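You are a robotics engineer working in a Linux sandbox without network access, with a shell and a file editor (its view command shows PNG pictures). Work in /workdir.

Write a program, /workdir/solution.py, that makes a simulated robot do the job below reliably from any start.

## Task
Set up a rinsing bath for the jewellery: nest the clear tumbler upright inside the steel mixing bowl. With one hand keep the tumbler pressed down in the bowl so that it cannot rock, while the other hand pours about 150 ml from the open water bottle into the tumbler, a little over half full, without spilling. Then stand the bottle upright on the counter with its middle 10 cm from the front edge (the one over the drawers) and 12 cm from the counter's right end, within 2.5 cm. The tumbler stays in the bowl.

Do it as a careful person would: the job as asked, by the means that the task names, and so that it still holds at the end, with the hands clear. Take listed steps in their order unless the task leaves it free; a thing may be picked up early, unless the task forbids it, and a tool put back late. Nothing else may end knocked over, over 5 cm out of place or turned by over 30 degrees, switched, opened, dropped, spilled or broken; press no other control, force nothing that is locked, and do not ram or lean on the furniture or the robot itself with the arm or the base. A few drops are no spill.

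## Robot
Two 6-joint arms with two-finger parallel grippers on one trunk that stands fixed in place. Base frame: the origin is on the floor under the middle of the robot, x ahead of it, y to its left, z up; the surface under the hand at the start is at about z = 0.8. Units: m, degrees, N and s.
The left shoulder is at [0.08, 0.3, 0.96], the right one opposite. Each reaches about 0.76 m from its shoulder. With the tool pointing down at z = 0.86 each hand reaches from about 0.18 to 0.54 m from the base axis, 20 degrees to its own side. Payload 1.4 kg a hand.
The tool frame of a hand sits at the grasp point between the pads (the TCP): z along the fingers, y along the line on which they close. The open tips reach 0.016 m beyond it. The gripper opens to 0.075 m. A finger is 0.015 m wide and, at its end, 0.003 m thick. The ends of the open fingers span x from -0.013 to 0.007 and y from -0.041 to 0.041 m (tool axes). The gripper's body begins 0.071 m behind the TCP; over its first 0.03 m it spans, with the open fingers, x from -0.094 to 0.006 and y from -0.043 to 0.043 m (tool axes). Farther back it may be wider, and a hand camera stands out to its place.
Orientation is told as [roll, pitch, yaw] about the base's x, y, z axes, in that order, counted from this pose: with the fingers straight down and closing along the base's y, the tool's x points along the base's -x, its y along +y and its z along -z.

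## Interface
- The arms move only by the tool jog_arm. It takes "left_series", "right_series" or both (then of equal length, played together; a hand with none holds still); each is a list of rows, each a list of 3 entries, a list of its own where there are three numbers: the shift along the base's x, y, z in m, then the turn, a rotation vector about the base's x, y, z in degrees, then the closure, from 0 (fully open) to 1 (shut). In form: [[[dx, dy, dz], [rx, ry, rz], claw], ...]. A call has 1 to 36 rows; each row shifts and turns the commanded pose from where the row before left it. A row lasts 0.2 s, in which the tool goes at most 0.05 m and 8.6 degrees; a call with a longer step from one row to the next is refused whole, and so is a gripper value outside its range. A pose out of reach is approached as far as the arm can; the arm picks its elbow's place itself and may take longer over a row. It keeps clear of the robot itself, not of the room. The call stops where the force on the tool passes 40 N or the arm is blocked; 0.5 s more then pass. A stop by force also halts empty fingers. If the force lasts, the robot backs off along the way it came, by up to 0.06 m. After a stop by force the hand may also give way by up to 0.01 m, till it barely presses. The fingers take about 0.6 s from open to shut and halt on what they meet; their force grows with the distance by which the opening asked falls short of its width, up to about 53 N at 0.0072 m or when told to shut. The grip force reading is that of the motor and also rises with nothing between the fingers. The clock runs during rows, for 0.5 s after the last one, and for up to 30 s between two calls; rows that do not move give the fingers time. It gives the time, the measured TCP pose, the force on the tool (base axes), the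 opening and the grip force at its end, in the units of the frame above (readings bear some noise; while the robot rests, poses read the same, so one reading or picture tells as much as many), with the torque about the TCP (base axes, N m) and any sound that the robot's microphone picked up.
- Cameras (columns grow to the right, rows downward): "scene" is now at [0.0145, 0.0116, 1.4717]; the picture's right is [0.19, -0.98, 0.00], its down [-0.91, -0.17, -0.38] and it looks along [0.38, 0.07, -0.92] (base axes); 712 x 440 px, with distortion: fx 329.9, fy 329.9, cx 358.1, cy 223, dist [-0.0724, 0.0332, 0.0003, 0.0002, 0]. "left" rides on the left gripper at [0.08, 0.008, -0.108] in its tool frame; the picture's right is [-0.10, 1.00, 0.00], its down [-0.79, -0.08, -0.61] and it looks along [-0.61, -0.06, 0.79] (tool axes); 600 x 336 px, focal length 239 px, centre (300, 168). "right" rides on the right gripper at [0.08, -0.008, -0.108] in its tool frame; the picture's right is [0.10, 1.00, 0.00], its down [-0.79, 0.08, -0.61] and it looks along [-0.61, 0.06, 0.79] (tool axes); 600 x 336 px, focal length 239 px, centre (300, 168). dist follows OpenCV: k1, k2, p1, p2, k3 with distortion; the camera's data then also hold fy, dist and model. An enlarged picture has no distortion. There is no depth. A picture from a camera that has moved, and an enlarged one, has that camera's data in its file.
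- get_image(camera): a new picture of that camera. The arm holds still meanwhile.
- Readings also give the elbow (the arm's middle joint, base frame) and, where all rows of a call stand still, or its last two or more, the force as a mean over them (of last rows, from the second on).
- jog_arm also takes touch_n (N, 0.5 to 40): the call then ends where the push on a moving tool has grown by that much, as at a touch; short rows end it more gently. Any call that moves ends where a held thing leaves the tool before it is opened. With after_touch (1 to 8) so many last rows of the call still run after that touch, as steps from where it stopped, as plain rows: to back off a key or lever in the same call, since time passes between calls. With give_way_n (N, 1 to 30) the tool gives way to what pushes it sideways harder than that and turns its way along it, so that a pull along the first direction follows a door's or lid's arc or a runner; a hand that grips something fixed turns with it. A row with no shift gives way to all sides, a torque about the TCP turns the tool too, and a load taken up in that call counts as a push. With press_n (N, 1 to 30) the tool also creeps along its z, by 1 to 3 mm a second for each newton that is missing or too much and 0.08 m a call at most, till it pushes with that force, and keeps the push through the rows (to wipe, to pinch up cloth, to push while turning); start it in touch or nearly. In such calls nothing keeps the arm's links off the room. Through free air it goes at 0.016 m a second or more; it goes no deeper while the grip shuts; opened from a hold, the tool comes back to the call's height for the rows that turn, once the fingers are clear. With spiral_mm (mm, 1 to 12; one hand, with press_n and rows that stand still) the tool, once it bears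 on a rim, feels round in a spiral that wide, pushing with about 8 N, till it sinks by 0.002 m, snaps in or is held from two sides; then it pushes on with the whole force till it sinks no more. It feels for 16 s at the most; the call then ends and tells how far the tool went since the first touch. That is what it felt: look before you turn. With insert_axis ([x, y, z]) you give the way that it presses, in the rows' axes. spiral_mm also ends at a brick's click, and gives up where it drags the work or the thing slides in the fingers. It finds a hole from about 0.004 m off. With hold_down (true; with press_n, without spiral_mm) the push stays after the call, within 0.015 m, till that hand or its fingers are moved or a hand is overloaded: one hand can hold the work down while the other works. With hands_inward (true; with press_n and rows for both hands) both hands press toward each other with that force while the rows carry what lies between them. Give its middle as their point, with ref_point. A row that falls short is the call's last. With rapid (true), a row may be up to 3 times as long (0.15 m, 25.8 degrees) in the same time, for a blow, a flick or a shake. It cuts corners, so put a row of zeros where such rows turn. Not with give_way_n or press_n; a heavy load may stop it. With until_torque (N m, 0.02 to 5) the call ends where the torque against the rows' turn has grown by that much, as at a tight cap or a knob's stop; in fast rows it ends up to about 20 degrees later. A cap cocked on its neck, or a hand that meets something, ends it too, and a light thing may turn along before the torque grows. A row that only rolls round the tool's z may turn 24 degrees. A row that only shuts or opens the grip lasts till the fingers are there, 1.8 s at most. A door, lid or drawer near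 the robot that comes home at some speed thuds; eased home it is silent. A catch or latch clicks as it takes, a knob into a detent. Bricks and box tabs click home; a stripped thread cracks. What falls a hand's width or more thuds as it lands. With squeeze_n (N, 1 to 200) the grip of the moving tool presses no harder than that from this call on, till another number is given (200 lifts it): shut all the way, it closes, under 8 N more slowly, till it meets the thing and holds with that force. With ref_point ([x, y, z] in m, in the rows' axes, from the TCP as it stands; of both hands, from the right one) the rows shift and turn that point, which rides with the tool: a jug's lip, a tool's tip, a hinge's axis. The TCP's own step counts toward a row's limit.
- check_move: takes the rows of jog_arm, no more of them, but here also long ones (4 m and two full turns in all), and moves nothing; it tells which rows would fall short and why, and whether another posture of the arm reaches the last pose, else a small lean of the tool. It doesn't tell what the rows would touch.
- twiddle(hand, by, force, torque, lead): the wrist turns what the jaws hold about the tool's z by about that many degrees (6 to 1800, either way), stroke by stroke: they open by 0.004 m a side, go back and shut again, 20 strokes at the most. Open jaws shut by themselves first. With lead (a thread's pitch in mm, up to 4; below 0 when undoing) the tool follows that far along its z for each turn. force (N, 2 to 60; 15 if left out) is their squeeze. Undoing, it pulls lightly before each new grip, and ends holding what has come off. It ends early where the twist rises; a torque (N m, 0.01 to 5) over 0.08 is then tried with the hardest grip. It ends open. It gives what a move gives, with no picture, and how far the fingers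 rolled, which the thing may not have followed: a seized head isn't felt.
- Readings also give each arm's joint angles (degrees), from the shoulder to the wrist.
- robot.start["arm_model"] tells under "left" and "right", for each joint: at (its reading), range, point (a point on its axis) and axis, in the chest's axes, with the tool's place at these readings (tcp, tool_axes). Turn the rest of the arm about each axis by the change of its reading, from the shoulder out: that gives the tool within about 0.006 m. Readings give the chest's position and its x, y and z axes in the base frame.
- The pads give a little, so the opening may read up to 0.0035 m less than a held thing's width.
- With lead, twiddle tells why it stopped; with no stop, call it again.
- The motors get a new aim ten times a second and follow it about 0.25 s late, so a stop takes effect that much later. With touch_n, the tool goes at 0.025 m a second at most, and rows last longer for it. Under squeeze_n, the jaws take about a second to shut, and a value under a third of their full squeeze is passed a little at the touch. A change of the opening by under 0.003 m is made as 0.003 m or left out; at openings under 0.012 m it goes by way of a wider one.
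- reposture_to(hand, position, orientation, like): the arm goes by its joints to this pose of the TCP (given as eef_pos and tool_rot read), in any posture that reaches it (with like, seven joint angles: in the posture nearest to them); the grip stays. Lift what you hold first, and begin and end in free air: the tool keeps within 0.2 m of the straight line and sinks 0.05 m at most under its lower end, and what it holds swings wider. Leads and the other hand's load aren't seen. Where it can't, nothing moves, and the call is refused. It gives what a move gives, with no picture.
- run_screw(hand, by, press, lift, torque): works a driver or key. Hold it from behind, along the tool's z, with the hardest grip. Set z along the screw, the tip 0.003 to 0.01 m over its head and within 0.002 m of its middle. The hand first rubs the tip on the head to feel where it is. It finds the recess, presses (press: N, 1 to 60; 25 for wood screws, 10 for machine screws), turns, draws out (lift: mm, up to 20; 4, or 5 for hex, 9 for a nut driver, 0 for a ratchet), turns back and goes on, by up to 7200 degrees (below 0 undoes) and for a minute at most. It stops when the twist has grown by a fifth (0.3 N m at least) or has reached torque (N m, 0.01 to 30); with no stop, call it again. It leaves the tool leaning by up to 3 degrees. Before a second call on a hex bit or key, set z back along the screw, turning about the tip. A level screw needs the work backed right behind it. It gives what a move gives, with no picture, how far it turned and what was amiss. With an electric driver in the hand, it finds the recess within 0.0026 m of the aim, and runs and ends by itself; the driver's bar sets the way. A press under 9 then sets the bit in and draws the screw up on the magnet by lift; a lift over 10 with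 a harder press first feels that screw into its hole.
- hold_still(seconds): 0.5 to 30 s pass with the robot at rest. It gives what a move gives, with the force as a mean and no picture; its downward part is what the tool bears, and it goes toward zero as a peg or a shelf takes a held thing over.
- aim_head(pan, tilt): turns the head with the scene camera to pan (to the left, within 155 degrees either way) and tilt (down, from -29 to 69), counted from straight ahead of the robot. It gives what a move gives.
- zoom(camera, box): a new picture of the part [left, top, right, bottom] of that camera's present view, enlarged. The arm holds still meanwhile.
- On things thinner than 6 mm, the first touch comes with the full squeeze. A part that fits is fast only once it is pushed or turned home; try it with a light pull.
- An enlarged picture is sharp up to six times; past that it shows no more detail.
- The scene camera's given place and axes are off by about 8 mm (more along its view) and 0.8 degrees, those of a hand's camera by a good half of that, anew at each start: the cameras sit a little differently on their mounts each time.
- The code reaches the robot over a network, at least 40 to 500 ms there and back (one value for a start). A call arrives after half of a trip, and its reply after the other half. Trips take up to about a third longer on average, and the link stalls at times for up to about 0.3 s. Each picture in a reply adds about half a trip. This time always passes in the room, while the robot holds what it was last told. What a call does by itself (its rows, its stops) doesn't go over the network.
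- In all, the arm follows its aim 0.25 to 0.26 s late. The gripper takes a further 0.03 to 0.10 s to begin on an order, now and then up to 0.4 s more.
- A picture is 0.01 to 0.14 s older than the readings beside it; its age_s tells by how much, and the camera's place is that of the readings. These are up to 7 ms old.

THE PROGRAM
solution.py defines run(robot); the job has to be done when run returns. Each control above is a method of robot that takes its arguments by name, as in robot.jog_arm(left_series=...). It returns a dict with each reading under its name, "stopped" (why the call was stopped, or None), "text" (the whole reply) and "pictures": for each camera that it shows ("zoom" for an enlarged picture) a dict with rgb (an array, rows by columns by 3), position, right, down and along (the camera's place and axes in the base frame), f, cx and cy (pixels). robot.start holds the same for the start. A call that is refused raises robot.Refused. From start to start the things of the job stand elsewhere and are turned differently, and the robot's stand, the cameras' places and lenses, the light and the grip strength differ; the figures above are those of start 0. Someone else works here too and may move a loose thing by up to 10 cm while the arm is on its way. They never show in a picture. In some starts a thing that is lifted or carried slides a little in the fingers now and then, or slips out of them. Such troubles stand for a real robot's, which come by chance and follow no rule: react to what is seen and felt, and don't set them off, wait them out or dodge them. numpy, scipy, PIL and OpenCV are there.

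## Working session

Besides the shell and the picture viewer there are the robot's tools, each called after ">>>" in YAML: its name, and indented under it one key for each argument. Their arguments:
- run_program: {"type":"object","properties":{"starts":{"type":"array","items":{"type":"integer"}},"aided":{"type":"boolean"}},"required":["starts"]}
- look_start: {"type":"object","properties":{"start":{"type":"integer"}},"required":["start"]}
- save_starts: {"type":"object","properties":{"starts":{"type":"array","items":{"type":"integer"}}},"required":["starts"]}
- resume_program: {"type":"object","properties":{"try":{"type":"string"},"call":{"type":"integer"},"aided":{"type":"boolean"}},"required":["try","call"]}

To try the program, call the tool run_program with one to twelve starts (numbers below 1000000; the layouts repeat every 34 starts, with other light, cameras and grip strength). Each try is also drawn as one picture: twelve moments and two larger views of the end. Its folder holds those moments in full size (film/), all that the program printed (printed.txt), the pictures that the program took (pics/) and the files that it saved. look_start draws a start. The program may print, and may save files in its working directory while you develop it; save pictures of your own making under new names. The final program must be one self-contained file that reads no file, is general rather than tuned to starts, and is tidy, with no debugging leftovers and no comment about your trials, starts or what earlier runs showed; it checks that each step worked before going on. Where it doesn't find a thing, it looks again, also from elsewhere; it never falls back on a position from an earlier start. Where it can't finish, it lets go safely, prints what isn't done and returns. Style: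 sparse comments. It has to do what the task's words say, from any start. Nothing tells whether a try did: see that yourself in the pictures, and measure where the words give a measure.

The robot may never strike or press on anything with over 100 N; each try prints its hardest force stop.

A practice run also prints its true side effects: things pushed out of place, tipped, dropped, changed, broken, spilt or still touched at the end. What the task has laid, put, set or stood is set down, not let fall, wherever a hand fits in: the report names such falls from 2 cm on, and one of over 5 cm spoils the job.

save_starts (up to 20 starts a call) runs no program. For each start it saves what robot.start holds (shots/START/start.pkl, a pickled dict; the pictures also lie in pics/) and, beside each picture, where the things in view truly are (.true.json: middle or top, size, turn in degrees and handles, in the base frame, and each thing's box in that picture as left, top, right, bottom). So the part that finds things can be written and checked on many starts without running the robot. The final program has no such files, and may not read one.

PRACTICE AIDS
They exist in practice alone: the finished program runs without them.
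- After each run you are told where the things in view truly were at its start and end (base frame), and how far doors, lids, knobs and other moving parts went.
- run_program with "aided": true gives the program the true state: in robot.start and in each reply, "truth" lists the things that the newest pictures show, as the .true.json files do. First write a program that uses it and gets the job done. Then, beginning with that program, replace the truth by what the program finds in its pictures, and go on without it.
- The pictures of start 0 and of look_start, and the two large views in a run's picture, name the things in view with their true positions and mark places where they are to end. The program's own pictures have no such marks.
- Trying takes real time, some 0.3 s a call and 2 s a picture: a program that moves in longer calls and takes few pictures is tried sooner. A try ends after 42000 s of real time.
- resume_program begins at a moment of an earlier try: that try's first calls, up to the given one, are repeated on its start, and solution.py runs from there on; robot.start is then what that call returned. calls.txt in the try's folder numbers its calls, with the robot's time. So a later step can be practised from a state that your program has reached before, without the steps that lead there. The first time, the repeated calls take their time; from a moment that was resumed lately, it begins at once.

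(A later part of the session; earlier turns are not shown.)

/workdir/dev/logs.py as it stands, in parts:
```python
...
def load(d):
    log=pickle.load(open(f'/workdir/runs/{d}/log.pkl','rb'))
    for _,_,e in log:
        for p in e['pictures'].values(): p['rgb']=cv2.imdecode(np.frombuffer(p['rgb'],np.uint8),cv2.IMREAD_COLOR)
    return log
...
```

```bash
cd /workdir; cat dev/lab7.py; echo ------; cat dev/labcache.py; echo -----; cat dev/lab8.py; echo ------; cat dev/mock.py; echo -----; cat dev/tail.py; ls /tmp/lab_*.pkl; ls runs
```

```text
import sys,glob,time; sys.path[:0]=['/workdir/dev']
from logs import *; from lib import *
def mk(d):
    v=View.__new__(View); v.rgb=d['rgb']; v.eye=d['eye']; v.axes=d['axes']; v.f=d['f']; v.middle=d['middle']; v.grey=cv2.cvtColor(v.rgb,cv2.COLOR_RGB2GRAY); v.free=np.ones(v.grey.shape,np.float32); v.maps={}; v.n=d['n']; v.d=d; return v
FL=Shape([],[(0.058,0.032,0.072,0.032,1)])
def edges(view):
    logs=np.log(view.rgb.astype(np.float32)+15); gx,gy=slopes(logs,0.8)
    return np.sqrt((gx**2).sum(2))
class L2:
    def __init__(s,view,foot,frame,W=0.3,arc=44,blur=1.2):
        s.foot,s.frame,s.W,s.blur=foot,frame,W,blur
        s.E=edges(view)
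        g=lattice([0],around(.005,.0005),[0],[0],around(.003,.0005))
        s.off,k=climb(lambda x:s.flank(view,s.E,x*[0,1,0,0,1])-((x[:,1]/.02)**2),g[np.argmax(s.flank(view,s.E,g))],[0,.0003,0,0,.0003])
        s.foot=s.foot+s.off[1]*frame[:,0]+s.off[4]*frame[:,1]; s.k=k
        axis=frame[:,2]; toward=unit(np.cross(np.cross(axis,view.eye-s.foot),axis))
        s.local=np.array([(h*axis+0.032*turn(axis,a)@toward)@frame for h in np.arange(.055,.109,.001) for a in range(-arc,arc+1,3)])
        s.pattern=s.unroll(view,s.features(view),np.zeros((1,5)))[0]
    def features(s,view):
        logs=np.log(view.rgb.astype(np.float32)+15); grey,green=logs.mean(2),logs[...,1]-(logs[...,0]+logs[...,2])/2
        return cv2.GaussianBlur(np.dstack([green,grey-cv2.GaussianBlur(grey,(0,0),3*s.blur)]),(0,0),s.blur)
    def poses(s,x):
        T=Rot.from_rotvec(x[:,2:3]*[0,1,0],degrees=True).as_matrix()
        return x[:,[1,4,0]]@s.frame.T+T@s.foot, T@s.frame
    def flank(s,view,E,x):
        feet,frames=s.poses(x); P,_=FL.outline(feet,view.eye,frames[:,:,2])
        return np.tanh(sample(E,view.project(P))/0.4).mean(-1)
    def unroll(s,view,F,x):
        feet,frames=s.poses(x); frames=frames@Rot.from_rotvec(x[:,3:4]*UP,degrees=True).as_matrix()
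        val=sample(F,view.project(feet[:,None]+s.local@frames.transpose(0,2,1))); val-=val.mean(1,keepdims=True)
        return val/(np.linalg.norm(val,axis=1,keepdims=True)+1e-6)
    def track(s,view,x0):
        F,E=s.features(view),edges(view)
        from scipy.optimize import minimize
        like=lambda x:(s.unroll(view,F,x)*s.pattern).sum(1).mean(1)
        sc=lambda x:like(x)+s.W*s.flank(view,E,x)
        g=x0+lattice(around(.005,.001),around(.005,.001),around(8,2),around(18,3),[0])
        g=g[np.argsort(-np.concatenate([sc(g[i:i+1000]) for i in range(0,len(g),1000)]))[:3]]
        u=np.array([.001,.001,1,2,.001])
        fits=[minimize(lambda y:-sc((y*u)[None])[0],x/u,method='Nelder-Mead',options=dict(initial_simplex=x/u+np.r_[np.zeros((1,5)),.6*np.eye(5)],xatol=.03,fatol=1e-5)) for x in g]
        r=min(fits,key=lambda r:r.fun); x=r.x*u
        return x,like(x[None])[0],s.flank(view,E,x[None])[0]
if __name__=='__main__':
  for d in sys.argv[1:]:
    for g in pickle.load(open(f'/tmp/lab_{d}.pkl','rb')):
        vs=[mk(v) for v in g['views']]
        if len(vs)<5: continue
        old=Label(vs[0],g['foot'],g['frame']); X=[old.track(v) for v in vs[1:]]
        print(d,vs[0].n,'n   ',' '.join(f'{v.n:5d}' for v in vs[1:]))
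        print('   old rot      ',' '.join(f'{x[2]:5.1f}' for x in X))
        for W in (0,.3):
            L=L2(vs[0],g['foot'],g['frame'],W); R=[L.track(v,np.r_[x,0,0]) for v,x in zip(vs[1:],X)]
            print(f'   W{W:.1f} rot     ',' '.join(f'{r[0][2]:5.1f}' for r in R), np.round(L.off[[1,4]]*1000,1))
        print('        depth   ',' '.join(f'{r[0][1]*1000:5.1f}' for r in R))
        print('        spin    ',' '.join(f'{r[0][3]:5.1f}' for r in R))
        print('        like    ',' '.join(f'{r[1]:5.2f}' for r in R))
------
import sys; sys.path[:0]=['/workdir/dev']
from lab6 import *
import glob,os
for d in sys.argv[1:]:
    out=[]
    for g in grasps(d):
        L=g[0]
        out.append(dict(run=d,foot=L.foot,frame=L.frame,views=[dict(n=v.n,rgb=v.rgb,eye=v.eye,axes=v.axes,f=v.f,middle=v.middle,width=v.width,R=v.world[1],true=v.truth.get('water bottle',{}).get('tilt')) for v in g[1:]]))
    pickle.dump(out,open(f'/tmp/lab_{d}.pkl','wb'))
-----
import sys; sys.path[:0]=['/workdir/dev']
import lab7; from lab7 import *
VAR=eval(sys.argv[1]); out={k:[] for k in range(len(VAR))}
for d in sys.argv[2:]:
    for g in pickle.load(open(f'/tmp/lab_{d}.pkl','rb')):
        vs=[mk(v) for v in g['views']]
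        if len(vs)<8: continue
        old=Label(vs[0],g['foot'],g['frame']); X=[old.track(v) for v in vs[1:]]
        print(d,vs[0].n)
        for k,(top,W,arc,blur) in enumerate(VAR):
            lab7.FL=Shape([],[(0.058,0.032,(0.058+top)/2,0.032,1),((0.06+top)/2,0.032,top,0.032,1)])
            L=L2(vs[0],g['foot'],g['frame'],W,arc,blur); R=[L.track(v,np.r_[x,0,0]) for v,x in zip(vs[1:],X)]; r=np.array([a[0][2] for a in R])
            out[k]+=list(np.abs(r[1:-1]-np.median([r[:-2],r[1:-1],r[2:]],0))); print('  ',VAR[k],' '.join(f'{a:5.1f}' for a in r),np.round(L.off[[1,4]]*1000,1),flush=True)
for k in out: print(VAR[k],np.sqrt(np.mean(np.square(out[k]))).round(2),np.max(out[k]).round(1))
------
"kinematic dry run of the job logic, vision replaced by the truth"
import sys,pickle,io,contextlib; sys.path[:0]=['/workdir/dev','/workdir']
import lib; from lib import *; from truth import layout
import geo
from scipy.spatial import cKDTree
VT=np.array([[66,488],[70,475],[74,452],[78,411],[80,378],[82,337],[90,152],[96,40]])
class Rob:
    class Refused(Exception): pass
    def __init__(s,n): s.start=pickle.load(open(f'/workdir/shots/{n}/start.pkl','rb')); s.t=0; s.track=[]; s.aim={}; s.far=0; s.slip=np.zeros(3); s.vol=481
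    def hold_still(s,seconds):
        s.vol=min(s.vol,np.interp(s.job.tilt,*VT.T)); return {}
    def jog_arm(s,squeeze_n=None,**kw):
        (k,rows),=kw.items(); side=k[:-7]; h=getattr(s.job,side); aim=s.aim.get(side,h.aim); text=''; out={}
        assert 1<=len(rows)<=36
        for d,r,c in rows:
            if np.linalg.norm(d)>.05 or np.linalg.norm(r)>8.6: raise s.Refused(f'long row {np.linalg.norm(d)} {np.linalg.norm(r)}')
        for d,r,c in rows: aim=aim[0]+d,turn(r,1)@aim[1]; s.t+=.2
        s.aim[side]=aim; s.t+=.6
        w=0.075*(1-c) if c<1 else (0.006 if side=='left' else 0.061)
        q=h.chain.inverse(*aim,-30)
        if q is None or np.any(q>h.chain.HIGH+4) or np.any(q<h.chain.LOW-4): s.far+=1; print('FAR',side,None if q is None else np.round(q))
        qa=q.copy()
        for _ in range(3): qa=q-h.lead(qa,h.weight)
        p,R=h.chain.forward(qa)
        return {side+'_eef_pos':p,side+'_tool_rot':Rot.from_matrix(R@TOOL_DOWN).as_euler('xyz',degrees=True),side+'_gripper_width':w,'stopped':None,'text':''}
def dry(n,move=None,slip=None,seed=0,vol=481):
    rng=np.random.default_rng(seed); T=layout(n); rob=Rob(n); rob.vol=vol; K=T['corner']
    P={k:np.r_[T[m][:2],.8] for k,m in(('bowl','wash bowl'),('tumbler','tumbler'),('bottle','water bottle'))}
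    moved=None
    if move:
        for _ in range(999):
            c=P[move]+rng.uniform(.06,.1)*heading(rng.uniform(0,360)); rad={'bowl':.085,'tumbler':.04,'bottle':.032}
            if K[0]+rad[move]<c[0]<K[0]+.25-rad[move] and c[1]>K[1]+.04 and all(apart(c,P[k])>rad[k]+rad[move]+.015 for k in P if k!=move) and (move!='bowl' or apart(c,K+[.1,.12,0])>.14): moved=c; break
    worst={}
    def rec(k,v,tag):
        if v<worst.get(k,(9,))[0]: worst[k]=(v,tag)
    class H(Hand):
        def picture(s,box=None): return None
        look=own_view=picture
        def calibrate(s,v): pass
        def close_up(s,*a): pass
        def weigh(s,aim,strokes=12): s.weight=rob.vol/102+.2; rob.t+=35; return s.weight
        def follow(s,path,weight=None,rest=1):
            path=list(path); job=rob.job; other=job.left if s.side=='right' else job.right
            fn=[f.function for f in __import__('inspect').stack()[1:6] if hasattr(Job,f.function)][0]
            O=geo.arm_pts(geo.L if other.side=='left' else geo.Rr,*other.pose(),other.width)
            for q in path[::3]+path[-1:]:
                p,R=s.chain.forward(q); A=geo.arm_pts(geo.L if s.side=='left' else geo.Rr,p,R,s.width)
                if A is None or O is None: continue
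                X,r=A[:2]; held=s.claw==1 and s.weight>0
                if s.side=='right' and held:
                    f,fr=job.label.hold(rob.slip); B=(geo.BP@fr.T+f)@R.T+p
                    rec('bot-left',(np.linalg.norm(B[:,None]-O[0][None],axis=2)-O[1]).min(),fn); rec('bot-tum',geo.cyl(B,0*B[:,0],P['tumbler'],.04,.896),fn); rec('bot-bowl',geo.cyl(B,0*B[:,0],P['bowl'],.085,.869),fn)
                elif not(s.side=='right' and fn in('take_bottle','free_right')): rec(s.side[0]+'-bot',(cKDTree(geo.BP+P['bottle']).query(X)[0]-r).min() if not(job.right.claw==1) else 1,fn+str(round(p[2],2)))
                rec('arms',(np.linalg.norm(X[:,None]-O[0][None],axis=2)-r[:,None]-O[1]).min(),fn+str(round(job.tilt or 0)))
                over=X[:,0]>K[0]-r
                if over.any() and fn!='survey': rec('top',(X[over,2]-r[over]).min()-.8,fn)
                rec(s.side[0]+'-bowl',geo.cyl(X,r,P['bowl'],.085,.869),fn)
                if s.side=='right': rec('r-tum',geo.cyl(X,r,P['tumbler'],.04,.896),fn)
            super().follow(path,weight,rest)
    class Lb(Label):
        def __init__(s,v,foot,frame): s.foot,s.frame=foot,frame; rob.slip=np.zeros(3)
        def track(s,v):
            nonlocal slip
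            if slip is not None and (rob.job.tilt or 0)>50: rob.slip=np.array(slip,float); slip=None
            return rob.slip.copy()
    class J(Job):
        def __init__(s,r): super().__init__(r); rob.job=s
        def find(s,name,hand,views):
            if seed==0:
                for _ in s.more_views(hand,[]): pass
            return P[name].copy()
        def find_again(s,name,hand,view,last):
            if name==move and moved is not None and P[name] is not moved and not done: P[name]=moved; done.append(1)
            return P[name].copy()
        def confirm(s,name,*a): return P[name].copy()
        def lower_tumbler(s): super().lower_tumbler(); P['tumbler']=s.tumbler.copy()
        def free_right(s):
            h=s.right.claw==1
            if h: P['bottle']=s.goal.copy()
            super().free_right()
    done=[]
    lib.Hand=H; lib.Label=Lb; lib.Job=J; lib.find_corner=lambda *a:np.r_[K[:2],.8]; lib.find_collar=lambda v,g,a:g; lib.refine=lambda v,s,g,r:(g,1)
    rob.start['left_ft_force']=[0,0,0]
    out=io.StringIO()
    with contextlib.redirect_stdout(out): lib.run(rob)
    lib.Hand,lib.Label,lib.Job=Hand,Label,Job
    print(n,move or'',f't={rob.t:.0f} lean {rob.job.lean}',out.getvalue().replace('\n',' ')[:330],{k:(round(v*1000),t) for k,(v,t) in worst.items() if v<0.012},flush=True)
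if __name__=='__main__':
    mode=sys.argv[1]
    for n in map(int,sys.argv[2:]):
        if mode=='plain': dry(n)
        elif mode=='low': dry(n,seed=1,vol=300)
        elif mode=='slip': dry(n,slip=[-.021,0,-8 if n%2 else 8],seed=1)
        else: dry(n,move=mode,seed=n+1)
-----


import pickle, time, traceback
_run, _log, _truth, _notes = run, [], {}, []
_names = {'bowl': ('wash bowl', .035), 'tumbler': ('tumbler', .046), 'bottle': ('water bottle', .1065)}
_f = lambda v: str(np.round(v * 1000).astype(int).tolist()).replace(', ', ',')
def _ring(seen, rim, guess, axis):
    b, t = _truth.get('water bottle'), _truth.get('tumbler')
    text = ' None' if seen is None else f' seen-rim {_f(seen - rim)} seen-guess {_f(seen - guess)}'
    if b and t:
        ring = np.array(b['centre']) + (0.196 - 0.1065) * axis
        text += f" true {_f(ring - np.array(t['centre']) - 0.046 * UP)} t{b.get('tilt')} tumbler t{t.get('tilt', 0)}"
    return text
def note(tag, *values, look=None, ring=None, top=None, level=None, fill=None, **places):
    extra = ''
    if look and _truth: look.picture()
    if top:
        foot, axis = top.bottle_pose(); guess = foot + COLLAR_HEIGHT * axis
        v = top.left.picture(); top.left.place_camera(v)
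        ring = (find_collar(v, guess + top.offset, axis), top.rim, guess, axis)
    if ring: extra = _ring(*ring)
    if fill:
        v = fill.left.picture(); fill.left.place_camera(v); fill.left.close_up(v, fill.tumbler + 0.06 * UP, 0.06)
    text = f'{len(_log) - 1} {tag} ' + ' '.join(f'{v:.2f}' if abs(v) < 10 else f'{v:.1f}' for v in values)
    for k, p in places.items():
        t = _truth.get(_names[k][0]) if k in _names else _truth.get('lid')
        if p is None: text += f' {k} None'
        elif t:
            true = np.array(t['centre']) - ([0, 0, _names[k][1]] if k in _names else [.21, .15, .006])
            text += f' {k}{_f(p - true)}' + (f"t{t['tilt']}" if t.get('tilt') else '')
        else: text += f' {k}@{_f(p)}'
    _notes.append(text + extra)
class _Proxy:
    def __init__(self, robot):
        self._r = robot; self.start = robot.start; self.Refused = robot.Refused; self._keep('start', {}, robot.start)
    def _keep(self, name, kw, r):
        for t in r.get('truth') or []:
            if 'centre' in t: _truth[t['name']] = t
        e = dict(r); e['pictures'] = {c: {**p, 'rgb': cv2.imencode('.png', p['rgb'])[1].tobytes()} for c, p in (r.get('pictures') or {}).items()}
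        _log.append((name, kw, e)); return r
    def __getattr__(self, name):
        return lambda **kw: self._keep(name, kw, getattr(self._r, name)(**kw))
def run(robot):
    try: _run(_Proxy(robot))
    except Exception: _notes.append(traceback.format_exc()); print(traceback.format_exc()[-300:])
    finally: pickle.dump(_log, open('log.pkl', 'wb')); open('notes.txt', 'w').write('\n'.join(_notes) + '\n')
/tmp/lab_014_start15.pkl
/tmp/lab_014_start2.pkl
/tmp/lab_014_start24.pkl
/tmp/lab_014_start30.pkl
/tmp/lab_014_start31.pkl
/tmp/lab_015_start1023.pkl
/tmp/lab_015_start1024.pkl
/tmp/lab_015_start1026.pkl
/tmp/lab_015_start1027.pkl
/tmp/lab_015_start1028.pkl
/tmp/lab_015_start1029.pkl
/tmp/lab_015_start1030.pkl
/tmp/lab_015_start1031.pkl
/tmp/lab_015_start1032.pkl
/tmp/lab_015_start1033.pkl
/tmp/lab_015_start1036.pkl
003_start5
004_start5
005_start5
006_start5
007_start5
008_start14
008_start21
008_start30
009_start14
009_start21
009_start30
010_start14
010_start5
011_start1
011_start14
012_start14
012_start24
012_start5
013_start24
013_start31
013_start5
013_start52
014_start15
014_start2
014_start24
014_start25
014_start30
014_start31
015_start1020
015_start1023
015_start1024
015_start1026
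015_start1027
015_start1028
015_start1029
015_start1030
015_start1031
015_start1032
015_start1033
015_start1036
```

```bash
cd /workdir; cp -r src src_v3; for s in 1024 1031 1029; do echo == $s; grep -v '^[0-9]* *\(go\|swept\)' runs/015_start$s/notes.txt | cut -c1-150 | sed -n '12,$p' | head -90; cat runs/015_start$s/printed.txt; done
```

```text
== 1024
30 confirm 0.75 -1.75 -0.25 1.75 tumbler@[547,151,798]
33 pinched 8.00 tumbler@[547,151,798]
35 heft 2.65 8.00
38 again 0.62 bowl@[495,37,789]
38 wider 0.62 bowl@[495,37,789]
40 confirm 0.75 -8.00 -9.00 9.50 bowl@[487,28,799]
42 over  tumbler@[487,28,815]
43 seated -1.77 0.35 -2.15 tumbler@[487,28,803]
49 again 0.62 bowl@[491,34,793]
49 wider 0.62 bowl@[491,34,793]
51 again 0.79 tumbler@[487,29,803]
51 confirm 0.69 3.75 -4.00 0.00 bowl@[495,30,793]
51 nested -8.00 -1.00 10.0
55 confirm 0.74 -1.00 0.25 -0.50 tumbler@[486,29,803]
59 pinched 8.00 tumbler@[486,29,803]
60 pressed -0.97 1.08 -2.09 0.21 0.47 0.23 2.90 -2.00 6.00 tumbler@[486,29,803]
62 again 0.55 bottle@[486,-235,800]
62 corner  corner@[402,-356,800]
65 confirm 0.52 -2.75 3.25 7.00 bottle@[483,-232,808]
68 confirm 0.54 2.75 1.50 4.00 bottle@[486,-230,812]
70 confirm 0.60 -1.25 0.25 -1.75 bottle@[485,-230,810]
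76 taken 59.8 5.28 bottle@[481,-230,823]
77 RETRY the right hand was stopped: stopped in row 4 (right hand): the held thing left the tool; the commanded pose is now the measured one 
82 again 0.54 bottle@[475,-235,802]
82 corner  corner@[404,-354,800]
85 confirm 0.46 0.00 1.00 4.25 bottle@[475,-234,806]
87 confirm 0.52 2.75 3.50 3.00 bottle@[478,-230,810]
90 confirm 0.61 -2.75 -2.00 -2.25 bottle@[475,-232,807]
94 taken 60.9 5.33 bottle@[469,-234,817]
99     label 0.97 -0.87 -1.12 0.50
111     weigh 5.13 5.01
111 POURED 0.00
115 ring  seen-rim [-17,-140,94] seen-guess [-9,-5,-9]
118 ring  seen-rim [-9,-136,103] seen-guess [-9,-7,-7]
120     label 0.93 -0.87 -1.25 0.25
122     label 0.91 -1.50 -2.00 1.00
124 top 80.0 79.7 -0.10 0.50 0.10 None
126     label 0.84 -1.75 -2.38 1.50
126 held 79.7 80.9 tumbler@[486,29,803]
129     label 0.93 -2.25 -2.88 -0.75
142     weigh 4.23 4.05
142 POURED 90.5
146 ring  seen-rim [-12,-133,101] seen-guess [-12,-5,-8]
148     label 0.86 -4.12 -5.75 0.25
151     label 0.84 -1.87 -4.25 -3.00
154 top 83.6 83.8 0.10 0.10 1.00 None
156     label 0.76 -3.37 -5.75 -1.25
156 held 83.8 83.6 tumbler@[486,29,803]
159     label 0.88 -4.00 -5.38 0.00
172     weigh 3.18 2.99
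172 POURED 192.5
173     label 0.84 -4.50 -8.00 -0.25
177     label 0.85 -5.50 -9.13 1.00
178 over  bottle@[504,-231,822]
179 down -0.88 0.76 -1.18 bottle@[504,-231,807]
184 again 0.49 bottle@[512,-235,800]
184 wider 0.51 bottle@[515,-235,799]
184 corner  corner@[402,-356,800]
184 STOOD -12.5 -1.00 0.00
188 confirm 0.49 -6.00 4.50 8.50 bottle@[509,-230,807]
192 confirm 0.50 4.50 0.50 4.00 bottle@[513,-230,811]
194 confirm 0.63 -4.75 -2.25 -2.75 bottle@[508,-232,809]
198 taken 59.5 3.31 bottle@[511,-233,838]
199     label 0.99 0.25 0.12 -0.50
201     label 0.99 0.25 0.12 -0.50
202 over  bottle@[496,-233,824]
203 down 0.65 1.11 -0.20 bottle@[496,-233,809]
208 again 0.49 bottle@[495,-236,802]
208 corner  corner@[402,-354,800]
208 STOOD 6.75 2.50 -0.00
214 confirm 0.57 1.00 0.00 2.25 tumbler@[487,29,805]
216 end 
the tumbler is not where it was seen; trying again
the right hand was stopped: stopped in row 4 (right hand): the held thing left the tool; the commanded pose is now the measured one; trying again
Poured about 193 ml.
Done.
== 1031
34 RETRY the tumbler is not where it was seen 
38 again 0.75 bowl@[568,29,793]
40 again 0.23 tumbler@[667,237,797]
40 wider 0.77 tumbler@[619,187,796]
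42 again 0.75 tumbler@[617,187,799]
46 confirm 0.60 3.25 2.25 1.00 tumbler@[621,189,800]
49 pinched 7.50 tumbler@[621,189,800]
51 heft 2.53 7.50
54 again 0.68 bowl@[567,26,794]
56 confirm 0.69 0.00 -6.00 5.75 bowl@[567,20,799]
58 over  tumbler@[567,20,815]
59 seated -1.04 0.33 -0.44 tumbler@[567,20,803]
65 again 0.63 bowl@[559,22,798]
65 wider 0.63 bowl@[559,22,798]
67 again 0.73 tumbler@[567,21,803]
67 confirm 0.59 11.8 2.00 -4.75 bowl@[571,24,793]
67 nested -4.50 -2.75 10.5
72 confirm 0.70 1.75 0.75 0.75 tumbler@[568,22,804]
76 pinched 7.20 tumbler@[568,22,804]
77 pressed -1.70 -0.70 -2.91 0.10 0.71 0.01 2.20 -0.70 9.00 tumbler@[568,22,804]
79 again 0.57 bottle@[505,-201,802]
79 corner  corner@[454,-398,800]
83 confirm 0.59 3.25 -1.25 3.25 bottle@[509,-203,805]
86 confirm 0.61 0.00 2.50 2.00 bottle@[509,-200,807]
88 confirm 0.66 -6.00 -2.00 -1.75 bottle@[503,-202,805]
95 taken 57.6 1.76 bottle@[515,-199,854]
101     label 0.41 -27.7 12.5 1.00
101 RETRY the bottle has slid too far in the fingers 
102     label 0.41 -27.9 12.5 1.25
108     label 0.39 -31.2 10.3 9.50
112 over  bottle@[551,-279,820]
113 down 3.69 -0.43 5.37 bottle@[551,-279,805]
119 again 0.08 bottle@[571,-277,803]
119 wider 0.23 bottle@[688,-355,791]
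119 find 1.00 0.33 bottle@[298,-368,803]
122 find 2.00 0.33 bottle@[310,-351,800]
125 find 3.00 0.33 bottle@[310,-351,800]
128 find 4.00 0.33 bottle@[310,-351,800]
131 find 5.00 0.31 bottle@[700,-344,796]
131 RETRY the bottle is not to be seen 
133 again 0.08 bottle@[572,-276,802]
133 wider 0.22 bottle@[668,-346,801]
133 find 1.00 0.32 bottle@[320,-384,801]
136 find 2.00 0.33 bottle@[311,-350,802]
139 find 3.00 0.33 bottle@[311,-350,802]
142 find 4.00 0.33 bottle@[311,-350,802]
145 find 5.00 0.29 bottle@[699,-343,797]
145 RETRY the bottle is not to be seen 
147 again 0.09 bottle@[571,-275,803]
147 wider 0.23 bottle@[686,-355,789]
147 find 1.00 0.34 bottle@[297,-368,804]
150 find 2.00 0.34 bottle@[297,-368,804]
153 find 3.00 0.34 bottle@[297,-368,804]
156 find 4.00 0.34 bottle@[297,-368,804]
159 find 5.00 0.29 bottle@[700,-343,796]
159 RETRY the bottle is not to be seen 
161 again 0.09 bottle@[567,-279,804]
161 wider 0.22 bottle@[670,-346,800]
161 find 1.00 0.33 bottle@[319,-384,800]
164 find 2.00 0.34 bottle@[297,-368,802]
167 find 3.00 0.34 bottle@[297,-368,802]
170 find 4.00 0.34 bottle@[297,-368,802]
173 find 5.00 0.30 bottle@[702,-345,797]
173 RETRY the bottle is not to be seen 
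175 again 0.09 bottle@[566,-278,804]
175 wider 0.20 bottle@[671,-346,798]
175 find 1.00 0.35 bottle@[319,-384,800]
178 find 2.00 0.33 bottle@[297,-367,801]
181 find 3.00 0.33 bottle@[297,-367,801]
184 find 4.00 0.33 bottle@[297,-367,801]
187 find 5.00 0.31 bottle@[698,-343,798]
187 RETRY the bottle is not to be seen 
189 again 0.09 bottle@[566,-279,804]
189 wider 0.24 bottle@[688,-355,789]
189 find 1.00 0.32 bottle@[321,-384,799]
192 find 2.00 0.33 bottle@[311,-350,801]
195 find 3.00 0.33 bottle@[311,-350,801]
198 find 4.00 0.33 bottle@[311,-350,801]
201 find 5.00 0.28 bottle@[699,-344,797]
the left hand was stopped: stopped in row 5 (left hand): the held thing left the tool; the commanded pose is now the measured one; trying again
the tumbler is not where it was seen; trying again
the bottle has slid too far in the fingers; trying again
the bottle is not to be seen; trying again
the bottle is not to be seen; trying again
the bottle is not to be seen; trying again
the bottle is not to be seen; trying again
the bottle is not to be seen; trying again
Gave up: the bottle is not to be seen. Not done: pouring 150 ml into the tumbler; standing the bottle at its place; checking that the tumbler stays in the bowl.
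== 1029
30 seated -1.79 -2.79 -2.03 tumbler@[538,-83,815]
36 again 0.74 tumbler@[535,-84,810]
36 confirm 0.70 -5.00 -4.25 -4.00 bowl@[533,-87,807]
36 nested 2.25 3.00 3.25
40 confirm 0.58 1.75 1.25 3.50 tumbler@[537,-83,814]
43 pinched 8.10 tumbler@[537,-83,814]
44 pressed -1.51 0.41 -4.16 0.14 1.08 -0.02 -0.60 0.70 8.80 tumbler@[537,-83,814]
46 again 0.58 bottle@[521,-255,800]
46 corner  corner@[450,-400,800]
50 confirm 0.60 -7.25 3.75 10.5 bottle@[513,-251,811]
55 confirm 0.57 6.00 -1.00 3.50 bottle@[519,-252,814]
57 confirm 0.66 -6.75 0.25 -1.00 bottle@[513,-252,813]
61 taken 58.3 1.68 bottle@[521,-251,857]
65     label 0.51 -48.0 0.38 6.25
65 RETRY the bottle has slid too far in the fingers 
66     label 0.51 -48.0 0.38 6.25
71     label 0.52 -47.0 1.00 4.00
75 over  bottle@[542,-277,828]
76 down -1.55 0.93 -4.00 bottle@[542,-277,813]
81 again 0.58 bottle@[510,-282,804]
83 again 0.60 bottle@[512,-282,803]
83 corner  corner@[450,-400,800]
87 confirm 0.63 -2.50 3.75 6.00 bottle@[510,-279,809]
91 confirm 0.59 7.25 1.25 5.25 bottle@[517,-277,814]
95 confirm 0.66 -7.00 -1.75 -1.75 bottle@[510,-279,812]
99 taken 60.5 5.61 bottle@[505,-280,824]
103     label 0.93 0.00 -0.12 -0.50
115     weigh 5.17 5.15
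115 POURED 0.00
119 ring  None
122 ring  None
125 ring  seen-rim [-27,-144,91] seen-guess [-9,-21,1]
128 ring  seen-rim [-14,-154,110] seen-guess [-8,-21,1]
130     label 0.81 -4.12 0.50 -4.50
133     label 0.81 -3.62 0.88 -5.25
135 top 80.0 79.6 -0.20 -0.50 7.80 seen-rim [3,-13,28] seen-guess [-9,-7,-2]
137     label 0.79 -5.62 2.00 -7.25
137 held 79.6 78.3 tumbler@[537,-83,814]
140     label 0.83 -6.12 1.88 -6.25
153     weigh 4.58 4.50
153 POURED 60.4
157 ring  seen-rim [-12,-128,103] seen-guess [-9,-18,2]
159     label 0.77 -8.00 3.38 -11.0
159 RETRY the bottle has slid too far in the fingers 
161     label 0.80 -8.00 3.75 -11.0
165     label 0.77 -14.6 4.88 -12.5
167 over  bottle@[548,-277,827]
168 down -2.86 -0.73 0.18 bottle@[548,-277,812]
173 again 0.52 bottle@[542,-280,804]
173 corner  corner@[452,-400,800]
177 confirm 0.62 -3.00 2.25 7.50 bottle@[539,-278,812]
180 confirm 0.58 8.75 1.50 2.75 bottle@[548,-276,814]
183 confirm 0.67 -8.25 1.25 -1.75 bottle@[540,-275,813]
187 taken 59.6 4.64 bottle@[537,-275,827]
188 RETRY the right hand was stopped: stopped in row 8 (right hand): the held thing left the tool; the commanded pose is now the measured one 
193 again 0.46 bottle@[554,-260,802]
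193 wider 0.50 bottle@[562,-260,799]
193 corner  corner@[450,-398,800]
197 confirm 0.58 -11.3 4.50 12.5 bottle@[551,-255,811]
200 confirm 0.57 4.50 0.00 3.25 bottle@[555,-255,814]
203 confirm 0.65 -4.50 -1.75 -0.75 bottle@[551,-257,814]
207 taken 60.7 5.02 bottle@[548,-258,827]
209     label 0.94 -0.25 -0.12 -1.00
221     weigh 4.66 4.42
221 POURED 59.9
225 ring  seen-rim [-19,-148,108] seen-guess [-8,-16,7]
229 ring  seen-rim [-11,-131,101] seen-guess [-8,-17,6]
231     label 0.93 0.13 0.25 -1.75
233     label 0.94 0.00 0.12 -1.75
235 top 80.2 80.0 -0.20 0.70 0.20 seen-rim [-2,-17,27] seen-guess [-13,-6,2]
237     label 0.93 0.00 0.38 -1.75
237 held 80.0 80.2 tumbler@[537,-83,814]
240     label 0.94 -0.50 -0.12 -1.00
252     weigh 4.63 4.45
252 POURED 60.4
257 ring  seen-rim [-16,-133,100] seen-guess [-10,-19,7]
259     label 0.87 0.00 -0.12 -4.00
262     label 0.86 0.63 0.38 -5.00
264 top 83.5 83.6 -0.90 0.90 1.50 seen-rim [6,-12,24] seen-guess [-9,-5,-2]
266     label 0.81 -0.12 -0.12 -3.75
266 held 83.6 83.5 tumbler@[537,-83,814]
269     label 0.87 -0.12 -0.12 -3.75
281     weigh 3.71 3.50
281 POURED 150.7
282     label 0.83 -8.50 -2.12 -4.00
287     label 0.82 -8.37 -2.25 -4.00
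288 over  bottle@[539,-275,828]
289 down 0.79 0.81 0.35 bottle@[539,-275,814]
294 again 0.48 bottle@[537,-282,804]
294 wider 0.52 bottle@[544,-281,800]
the bottle has slid too far in the fingers; trying again
the bottle has slid too far in the fingers; trying again
the right hand was stopped: stopped in row 8 (right hand): the held thing left the tool; the commanded pose is now the measured one; trying again
Poured about 151 ml.
the tumbler is not where it was seen; trying again
Done.
```

```bash
cd /workdir; for d in runs/*; do echo -n "$d: "; grep -o 'squeeze_n[^,}]*' $d/calls.txt | sort | uniq -c | tr '\n' ' '; echo; done | head -40; ls runs/015_start1029; head -5 runs/015_start1029/calls.txt | cut -c1-300; cat dev/logs.py dev/tr.py dev/lab6.py
```

```text
runs/003_start5: 
runs/004_start5: 
runs/005_start5: 
runs/006_start5: 
runs/007_start5: 
runs/008_start14: 
runs/008_start21: 
runs/008_start30: 
runs/009_start14: 
runs/009_start21: 
runs/009_start30: 
runs/010_start14: 
runs/010_start5: 
runs/011_start1: 
runs/011_start14: 
runs/012_start14: 
runs/012_start24: 
runs/012_start5: 
runs/013_start24: 
runs/013_start31: 
runs/013_start5: 
runs/013_start52: 
runs/014_start15: 
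runs/014_start2: 
runs/014_start24: 
runs/014_start25: 
runs/014_start30: 
runs/014_start31: 
runs/015_start1020: 
runs/015_start1023: 
runs/015_start1024: 
runs/015_start1026: 
runs/015_start1027: 
runs/015_start1028: 
runs/015_start1029: 
runs/015_start1030: 
runs/015_start1031: 
runs/015_start1032: 
runs/015_start1033: 
runs/015_start1036: 
calls.txt
film
film.png
log.pkl
notes.txt
pics
printed.txt
solution.py
1 0.2 s get_image
2 0.8 s get_image
3 5.1 s jog_arm
4 9.2 s jog_arm
5 12.3 s jog_arm
import pickle,cv2,numpy as np,sys
sys.path[:0]=['/workdir','/workdir/dev']
from util import sheet,label,dots
def load(d):
    log=pickle.load(open(f'/workdir/runs/{d}/log.pkl','rb'))
    for _,_,e in log:
        for p in e['pictures'].values(): p['rgb']=cv2.imdecode(np.frombuffer(p['rgb'],np.uint8),cv2.IMREAD_COLOR)
    return log
def upright(im): return np.ascontiguousarray(im[::-1,::-1])
def views(d):
    "every hand picture of a run as a placed View, by call number"
    import lib
    log=load(d); out={}; truth={}
    class R:
        start=log[0][2]
        def get_image(self,camera): return self.reply
    r=R(); readings=dict(r.start); H={s:lib.Hand(r,s,readings) for s in('left','right')}; first={'left':[],'right':[]}
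    for i,(name,kw,e) in enumerate(log):
        for t in e.get('truth') or []:
            if 'centre' in t: truth[t['name']]=t
        if 'left_eef_pos' in e: readings.update(e)
        if name in('get_image','zoom') and kw['camera'] in H:
            s=kw['camera']; h=H[s]; r.reply={'pictures':{s:list(e['pictures'].values())[0]}}
            if len(first[s])<3:
                v=h.picture(); first[s].append(v)
                if len(first[s])==3: h.calibrate(first[s])
            elif name=='zoom': v=h.picture(); h.place_camera(v)
            else: v=h.look()
            v.side=s; v.truth=dict(truth); v.hand=h; v.n=i; out[i]=v
            v.T={k:np.array(truth[n]['centre'])-[0,0,z] for k,n,z in(('bowl','wash bowl',.035),('tumbler','tumbler',.046),('bottle','water bottle',.1065)) if n in truth}
        for v in out.values():
            if not hasattr(v,'pose') and len(first[v.side])==3: v.pose=v.hand.true(*v.read); v.skew=v.hand.skew.copy(); v.mount=v.hand.mount
    return out,log
def show(v,*outlines,s=1.5,text='',mask=False):
    im=cv2.resize((v.rgb*(0.6+0.4*v.free[...,None])).astype(np.uint8) if mask else v.rgb,None,fx=s,fy=s,interpolation=cv2.INTER_CUBIC)
    for o,c in zip(outlines,[(255,0,255),(0,255,0),(0,200,255),(255,255,0)]): dots(im,v.project(o),c,s)
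    return label(upright(im),f'{v.n} {text}')
if __name__=='__main__':
    log=load(sys.argv[1]); ns=[int(a) for a in sys.argv[3:]]
    if len(ns)==2 and ns[1]<0: ns=[i for i in range(ns[0],min(-ns[1]+1,len(log))) if log[i][2]['pictures']]
    sheet([label(upright(p['rgb']),f'{i} {c}') for i in ns for c,p in log[i][2]['pictures'].items()],int(sys.argv[2]),'/workdir/view/a.png')
import sys; sys.path[:0]=['/workdir/dev']
from logs import *
d,side,a,b=sys.argv[1],sys.argv[2],int(sys.argv[3]),int(sys.argv[4])
log=load(d)
for i in range(a,min(b+1,len(log))):
    n,kw,e=log[i]
    if n in('get_image','zoom'): print(i,n,kw['camera']); continue
    k=[k for k in kw if k.endswith('series')]
    print(i,k[0][:1] if k else n,len(kw[k[0]]) if k else '',e['t'],e[side+'_eef_pos'],e[side+'_tool_rot'],e[side+'_gripper_width'],e[side+'_finger_force'],e[side+'_ft_force'],(e['stopped'] or '')[:60])
import sys; sys.path[:0]=['/workdir/dev']
from logs import *; from lib import *
from scipy.optimize import minimize
def grasps(d):
    "own views of the right hand while it holds the bottle, grouped by grasp"
    V,log=views(d); G=[]; cur=None
    for n in sorted(V):
        v=V[n]
        if v.side!='right': continue
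        if v.width<0.07:
            v.world=v.pose; v.eye,v.axes=v.mount,v.lens
            if cur is None:
                p,R=v.pose; az=bearing(R[:,2]); middle=np.zeros(3)
                cur=[Label(v,middle-0.08*R.T@UP,R.T@turn(UP,az)),v]; G.append(cur)
            else: cur.append(v)
        else: cur=None
    return G
def six(L,v,x0):
    F=L.features(v); c=L.foot+.08*L.frame[:,2]
    def sc(x):
        R=turn(L.frame@np.array([x[5],0,0])+np.array([0,x[2],0]),1)@turn(L.frame[:,2],x[3])
        P=(L.points-c)@R.T+c+(x[0]*L.frame[:,2]+x[1]*L.frame[:,0]+x[4]*L.frame[:,1])/1000
        val=sample(F,v.project(P[None])); val-=val.mean(1,keepdims=True); val/=np.linalg.norm(val,axis=1,keepdims=True)+1e-6
        return (val*L.pattern).sum(1).mean()
    best=None
    for sp in (-12,-6,0,6,12):
      for st in (np.r_[x0,sp,0,0],np.r_[x0[0]-x0[1]*.6,0,0,sp,0,0]):
        r=minimize(lambda x:-sc(x),st,method='Powell',options=dict(xtol=.05,ftol=1e-4))
        if best is None or r.fun<best.fun: best=r
    return best.x,-best.fun
if __name__=='__main__':
  for d in sys.argv[1:]:
    print(d)
    for g in grasps(d):
        L=g[0]; print(' grasp',g[1].n)
        for v in g[2:]:
            s=L.track(v); 
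            if s is None: print('  ',v.n,None); continue
            x0=s*[1000,1000,1]; x,k=six(L,v,x0); t=v.truth.get('water bottle',{}).get('tilt')
            print('  ',v.n,np.round(x0,1),'->',np.round(x,1),round(k,2),'w',v.width,'tilt',round(np.degrees(np.arccos((v.world[1]@L.frame[:,2])[2])),1),t)
```

```bash
cd /workdir; grep -h -o 'squeeze_n=[^,)]*\|SQUEEZE[^=]*= .*' runs/*/solution.py | sort | uniq -c; python dev/tr.py 015_start1029 right 57 66; python dev/tr.py 015_start1031 right 90 114; python dev/tr.py 015_start1024 right 72 82; cat runs/015_start1029/printed.txt | head -3; python - <<'E'
import sys; sys.path[:0]=['/workdir/dev']
from logs import *
log=load('014_start24')
for t in log[0][2]['truth']: print(t)
E
```

```text
      6 SQUEEZE = 0.08, 72, 30
     12 SQUEEZE, SKIM = 0.08, 72, 30, 0.025
      5 squeeze_n=20
     21 squeeze_n=30
     36 squeeze_n=self.SQUEEZE
57 get_image right
58 r 6 136.3 [0.5122, -0.2565, 0.8966] [-2.4, -74.5, 5.5] 0.075 0.0 [-3.7, -0.8, 0.8] 
59 r 3 138.3 [0.513, -0.2566, 0.8957] [-1.7, -74.2, 4.9] 0.0612 29.8 [-2.3, 0.3, 1.2] 
60 get_image right
61 r 13 142.4 [0.5209, -0.2557, 0.9393] [-0.5, -78.7, 3.4] 0.0583 26.5 [0.9, 1.0, -0.7] 
62 r 11 145.5 [0.5568, -0.2567, 0.933] [6.0, -71.9, 37.0] 0.0583 27.0 [-4.9, 0.4, 0.0] 
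63 r 4 147.7 [0.5635, -0.2576, 0.9458] [-0.6, -73.4, 44.2] 0.0576 30.2 [1.5, 1.5, -7.7] 
64 r 3 149.1 [0.5631, -0.2564, 0.9497] [-1.2, -74.0, 44.8] 0.0576 30.2 [5.8, -0.3, -6.5] 
65 get_image right
66 get_image right
90 r 3 173.0 [0.5027, -0.2027, 0.8829] [9.6, -71.4, 3.3] 0.075 0.1 [2.9, 0.7, -2.9] 
91 r 3 174.3 [0.5033, -0.202, 0.8873] [9.4, -72.4, 3.5] 0.075 0.0 [2.3, 0.2, -1.7] 
92 r 3 175.5 [0.5018, -0.2033, 0.8839] [8.6, -71.5, 3.9] 0.075 0.0 [0.4, 0.8, -1.6] 
93 r 3 177.3 [0.5018, -0.2037, 0.8839] [8.6, -71.5, 3.8] 0.06 28.6 [1.9, -0.1, -0.7] 
94 get_image right
95 r 13 181.2 [0.5141, -0.2006, 0.9324] [12.3, -76.5, 0.2] 0.0576 27.3 [0.1, -0.3, -0.9] 
96 r 6 183.1 [0.5208, -0.1998, 0.9325] [20.6, -81.6, -7.9] 0.0576 27.1 [-2.3, -0.2, 4.9] 
97 r 17 187.1 [0.5905, -0.1426, 0.9084] [14.5, -71.4, 32.8] 0.0576 27.3 [-7.5, 2.4, 0.8] 
98 r 8 189.3 [0.5853, -0.1615, 0.9037] [11.6, -66.7, 33.5] 0.0576 27.5 [0.1, 0.4, -1.6] 
99 r 5 190.9 [0.5941, -0.1501, 0.9396] [8.5, -71.4, 37.2] 0.0576 27.4 [2.6, -0.6, -6.8] 
100 r 3 192.1 [0.593, -0.152, 0.9369] [8.4, -71.4, 37.2] 0.0576 26.7 [5.5, 1.2, -5.4] 
101 get_image right
102 get_image right
103 r 3 195.1 [0.5931, -0.1525, 0.9367] [8.4, -71.3, 37.1] 0.0576 26.9 [1.9, 0.6, -5.7] 
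104 r 21 199.9 [0.5348, -0.2791, 0.929] [8.8, -71.2, -5.8] 0.0576 27.2 [4.9, 0.0, -5.7] 
105 r 4 201.4 [0.5361, -0.2802, 0.9347] [9.2, -72.2, -6.8] 0.0576 26.5 [3.4, -1.0, -7.2] 
106 r 3 202.6 [0.5361, -0.2801, 0.9346] [9.1, -72.2, -6.8] 0.0576 27.4 [3.2, 0.6, -5.8] 
107 r 3 203.8 [0.5376, -0.2808, 0.9375] [8.5, -73.1, -6.1] 0.0576 27.7 [0.8, 0.9, -4.9] 
108 get_image right
109 r 4 206.5 [0.5327, -0.28, 0.9202] [14.8, -78.8, -12.2] 0.0576 27.1 [-0.2, 0.3, -1.5] 
110 r 3 207.7 [0.5341, -0.2804, 0.9237] [16.3, -79.9, -13.8] 0.0576 27.3 [0.7, 0.8, -2.4] 
111 r 3 208.9 [0.5327, -0.2798, 0.9251] [16.1, -80.3, -13.4] 0.0576 27.2 [3.5, 0.5, -7.5] 
112 r 3 210.2 [0.5352, -0.2807, 0.9276] [16.8, -80.7, -14.3] 0.0576 27.3 [-1.7, 0.6, -6.3] 
113 r 21 215.1 [0.5387, -0.2806, 0.9184] [17.5, -81.8, -14.6] 0.0576 27.6 [-0.7, 1.0, 2.7] 
114 r 3 216.5 [0.5385, -0.2809, 0.9177] [17.4, -81.7, -14.5] 0.0747 0.0 [-0.8, -0.3, 2.4] 
72 r 3 138.4 [0.4832, -0.2285, 0.8888] [-10.8, -71.6, 34.7] 0.0749 0.1 [-0.6, -1.2, -0.7] 
73 r 3 139.7 [0.4838, -0.2285, 0.8907] [-12.1, -72.2, 36.0] 0.0749 0.0 [1.9, -0.5, -0.6] 
74 r 3 141.5 [0.4832, -0.2299, 0.8907] [-12.4, -72.4, 36.0] 0.0609 29.1 [-0.1, 0.9, 0.2] 
75 get_image right
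76 r 13 145.5 [0.4796, -0.2296, 0.904] [-9.4, -70.9, 33.2] 0.0598 29.7 [-0.2, 0.8, -8.3] 
77 r 4 147.8 [0.4954, -0.2254, 0.9562] [-25.7, -77.3, 49.9] 0.0479 28.1 [0.9, 1.0, -0.1] stopped in row 4 (right hand): the held thing left the tool;
78 r 3 149.2 [0.4954, -0.2256, 0.9563] [-25.7, -77.3, 49.9] 0.0749 0.1 [0.4, 0.6, 0.0] 
79 r 12 152.2 [0.4327, -0.255, 0.9775] [-26.6, -77.6, 50.5] 0.0749 0.2 [3.1, 0.8, -0.3] 
80 r 10 154.8 [0.4326, -0.255, 1.0716] [-27.2, -77.5, 51.1] 0.0749 0.2 [0.0, 0.6, -2.2] 
81 r 34 162.3 [0.2684, -0.2638, 1.0697] [-1.7, -18.3, 13.1] 0.0749 0.0 [-1.8, -1.0, -3.1] 
82 get_image right
the bottle has slid too far in the fingers; trying again
the bottle has slid too far in the fingers; trying again
the right hand was stopped: stopped in row 8 (right hand): the held thing left the tool; the commanded pose is now the measured one; trying again
{'name': 'tumbler', 'centre': [0.386, 0.196, 0.846], 'size': [0.08, 0.078, 0.092], 'yaw': 164.0, 'tilt': 0, 'foot_top_z': [0.8, 0.892]}
{'name': 'wash bowl', 'top': [0.415, -0.014, 0.804], 'size': [0.059, 0.059], 'yaw': 85.0}
{'name': 'water bottle', 'centre': [0.45, -0.299, 0.906], 'size': [0.064, 0.064, 0.213], 'yaw': -150.0, 'tilt': 0, 'foot_top_z': [0.8, 1.013]}
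{'name': 'counter packing end', 'top': [0.49, -0.03, 0.8], 'size': [0.66, 0.25], 'yaw': -90.0}
{'name': 'lid', 'centre': [0.56, -0.25, 0.806], 'size': [0.032, 0.032, 0.013], 'yaw': -90.0, 'tilt': 0, 'foot_top_z': [0.8, 0.813]}
{'name': 'receipt pad', 'centre': [0.665, 0.38, 0.802], 'size': [0.127, 0.076, 0.005], 'yaw': -90.0, 'tilt': 0, 'foot_top_z': [0.8, 0.805]}
{'name': 'top right drawer', 'centre': [0.541, 0.431, 0.667], 'handles': [[0.337, 0.431, 0.705]], 'moves': 'slides', 'axis': [-1.0, 0.0, 0.0], 'now': 0.0, 'shut_open': [0.0, 0.36]}
{'name': 'counter scale tare button', 'centre': [0.649, 0.14, 0.819], 'handles': [[0.649, 0.14, 0.821]], 'moves': 'slides', 'axis': [0.0, 0.0, -1.0], 'now': -0.0, 'shut_open': [0.0, 0.002]}
{'name': 'wash bowl', 'centre': [0.415, -0.014, 0.835], 'size': [0.17, 0.167, 0.07], 'yaw': 85.0, 'tilt': 0, 'foot_top_z': [0.8, 0.87]}
{'name': 'ink pad', 'centre': [0.669, 0.505, 0.806], 'size': [0.11, 0.072, 0.012], 'yaw': -90.0, 'tilt': 0, 'foot_top_z': [0.8, 0.812]}
{'name': 'clear key', 'centre': [0.647, 0.057, 0.815], 'handles': [[0.647, 0.057, 0.817]], 'moves': 'slides', 'axis': [0.0, 0.0, -1.0], 'now': -0.0, 'shut_open': [0.0, 0.002]}
{'name': 'counter scale', 'centre': [0.735, 0.195, 0.809], 'size': [0.17, 0.22, 0.018], 'yaw': -90.0, 'tilt': 0, 'foot_top_z': [0.8, 0.818]}
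{'name': 'ring box lid', 'centre': [0.669, -0.362, 0.84], 'handles': [[0.633, -0.362, 0.839]], 'moves': 'turns', 'axis': [0.0, 1.0, 0.0], 'pivot': [0.7, -0.362, 0.836], 'now': -0.0, 'shut_open': [0.0, 100.0]}
{'name': 'ring box', 'centre': [0.67, -0.362, 0.818], 'size': [0.06, 0.06, 0.036], 'yaw': -90.0, 'tilt': 0, 'foot_top_z': [0.8, 0.836]}
{'name': '1 key', 'centre': [0.677, 0.057, 0.815], 'handles': [[0.677, 0.057, 0.817]], 'moves': 'slides', 'axis': [0.0, 0.0, -1.0], 'now': -0.0, 'shut_open': [0.0, 0.002]}
{'name': '0 key', 'centre': [0.647, 0.026, 0.815], 'handles': [[0.647, 0.026, 0.817]], 'moves': 'slides', 'axis': [0.0, 0.0, -1.0], 'now': -0.0, 'shut_open': [0.0, 0.002]}
```

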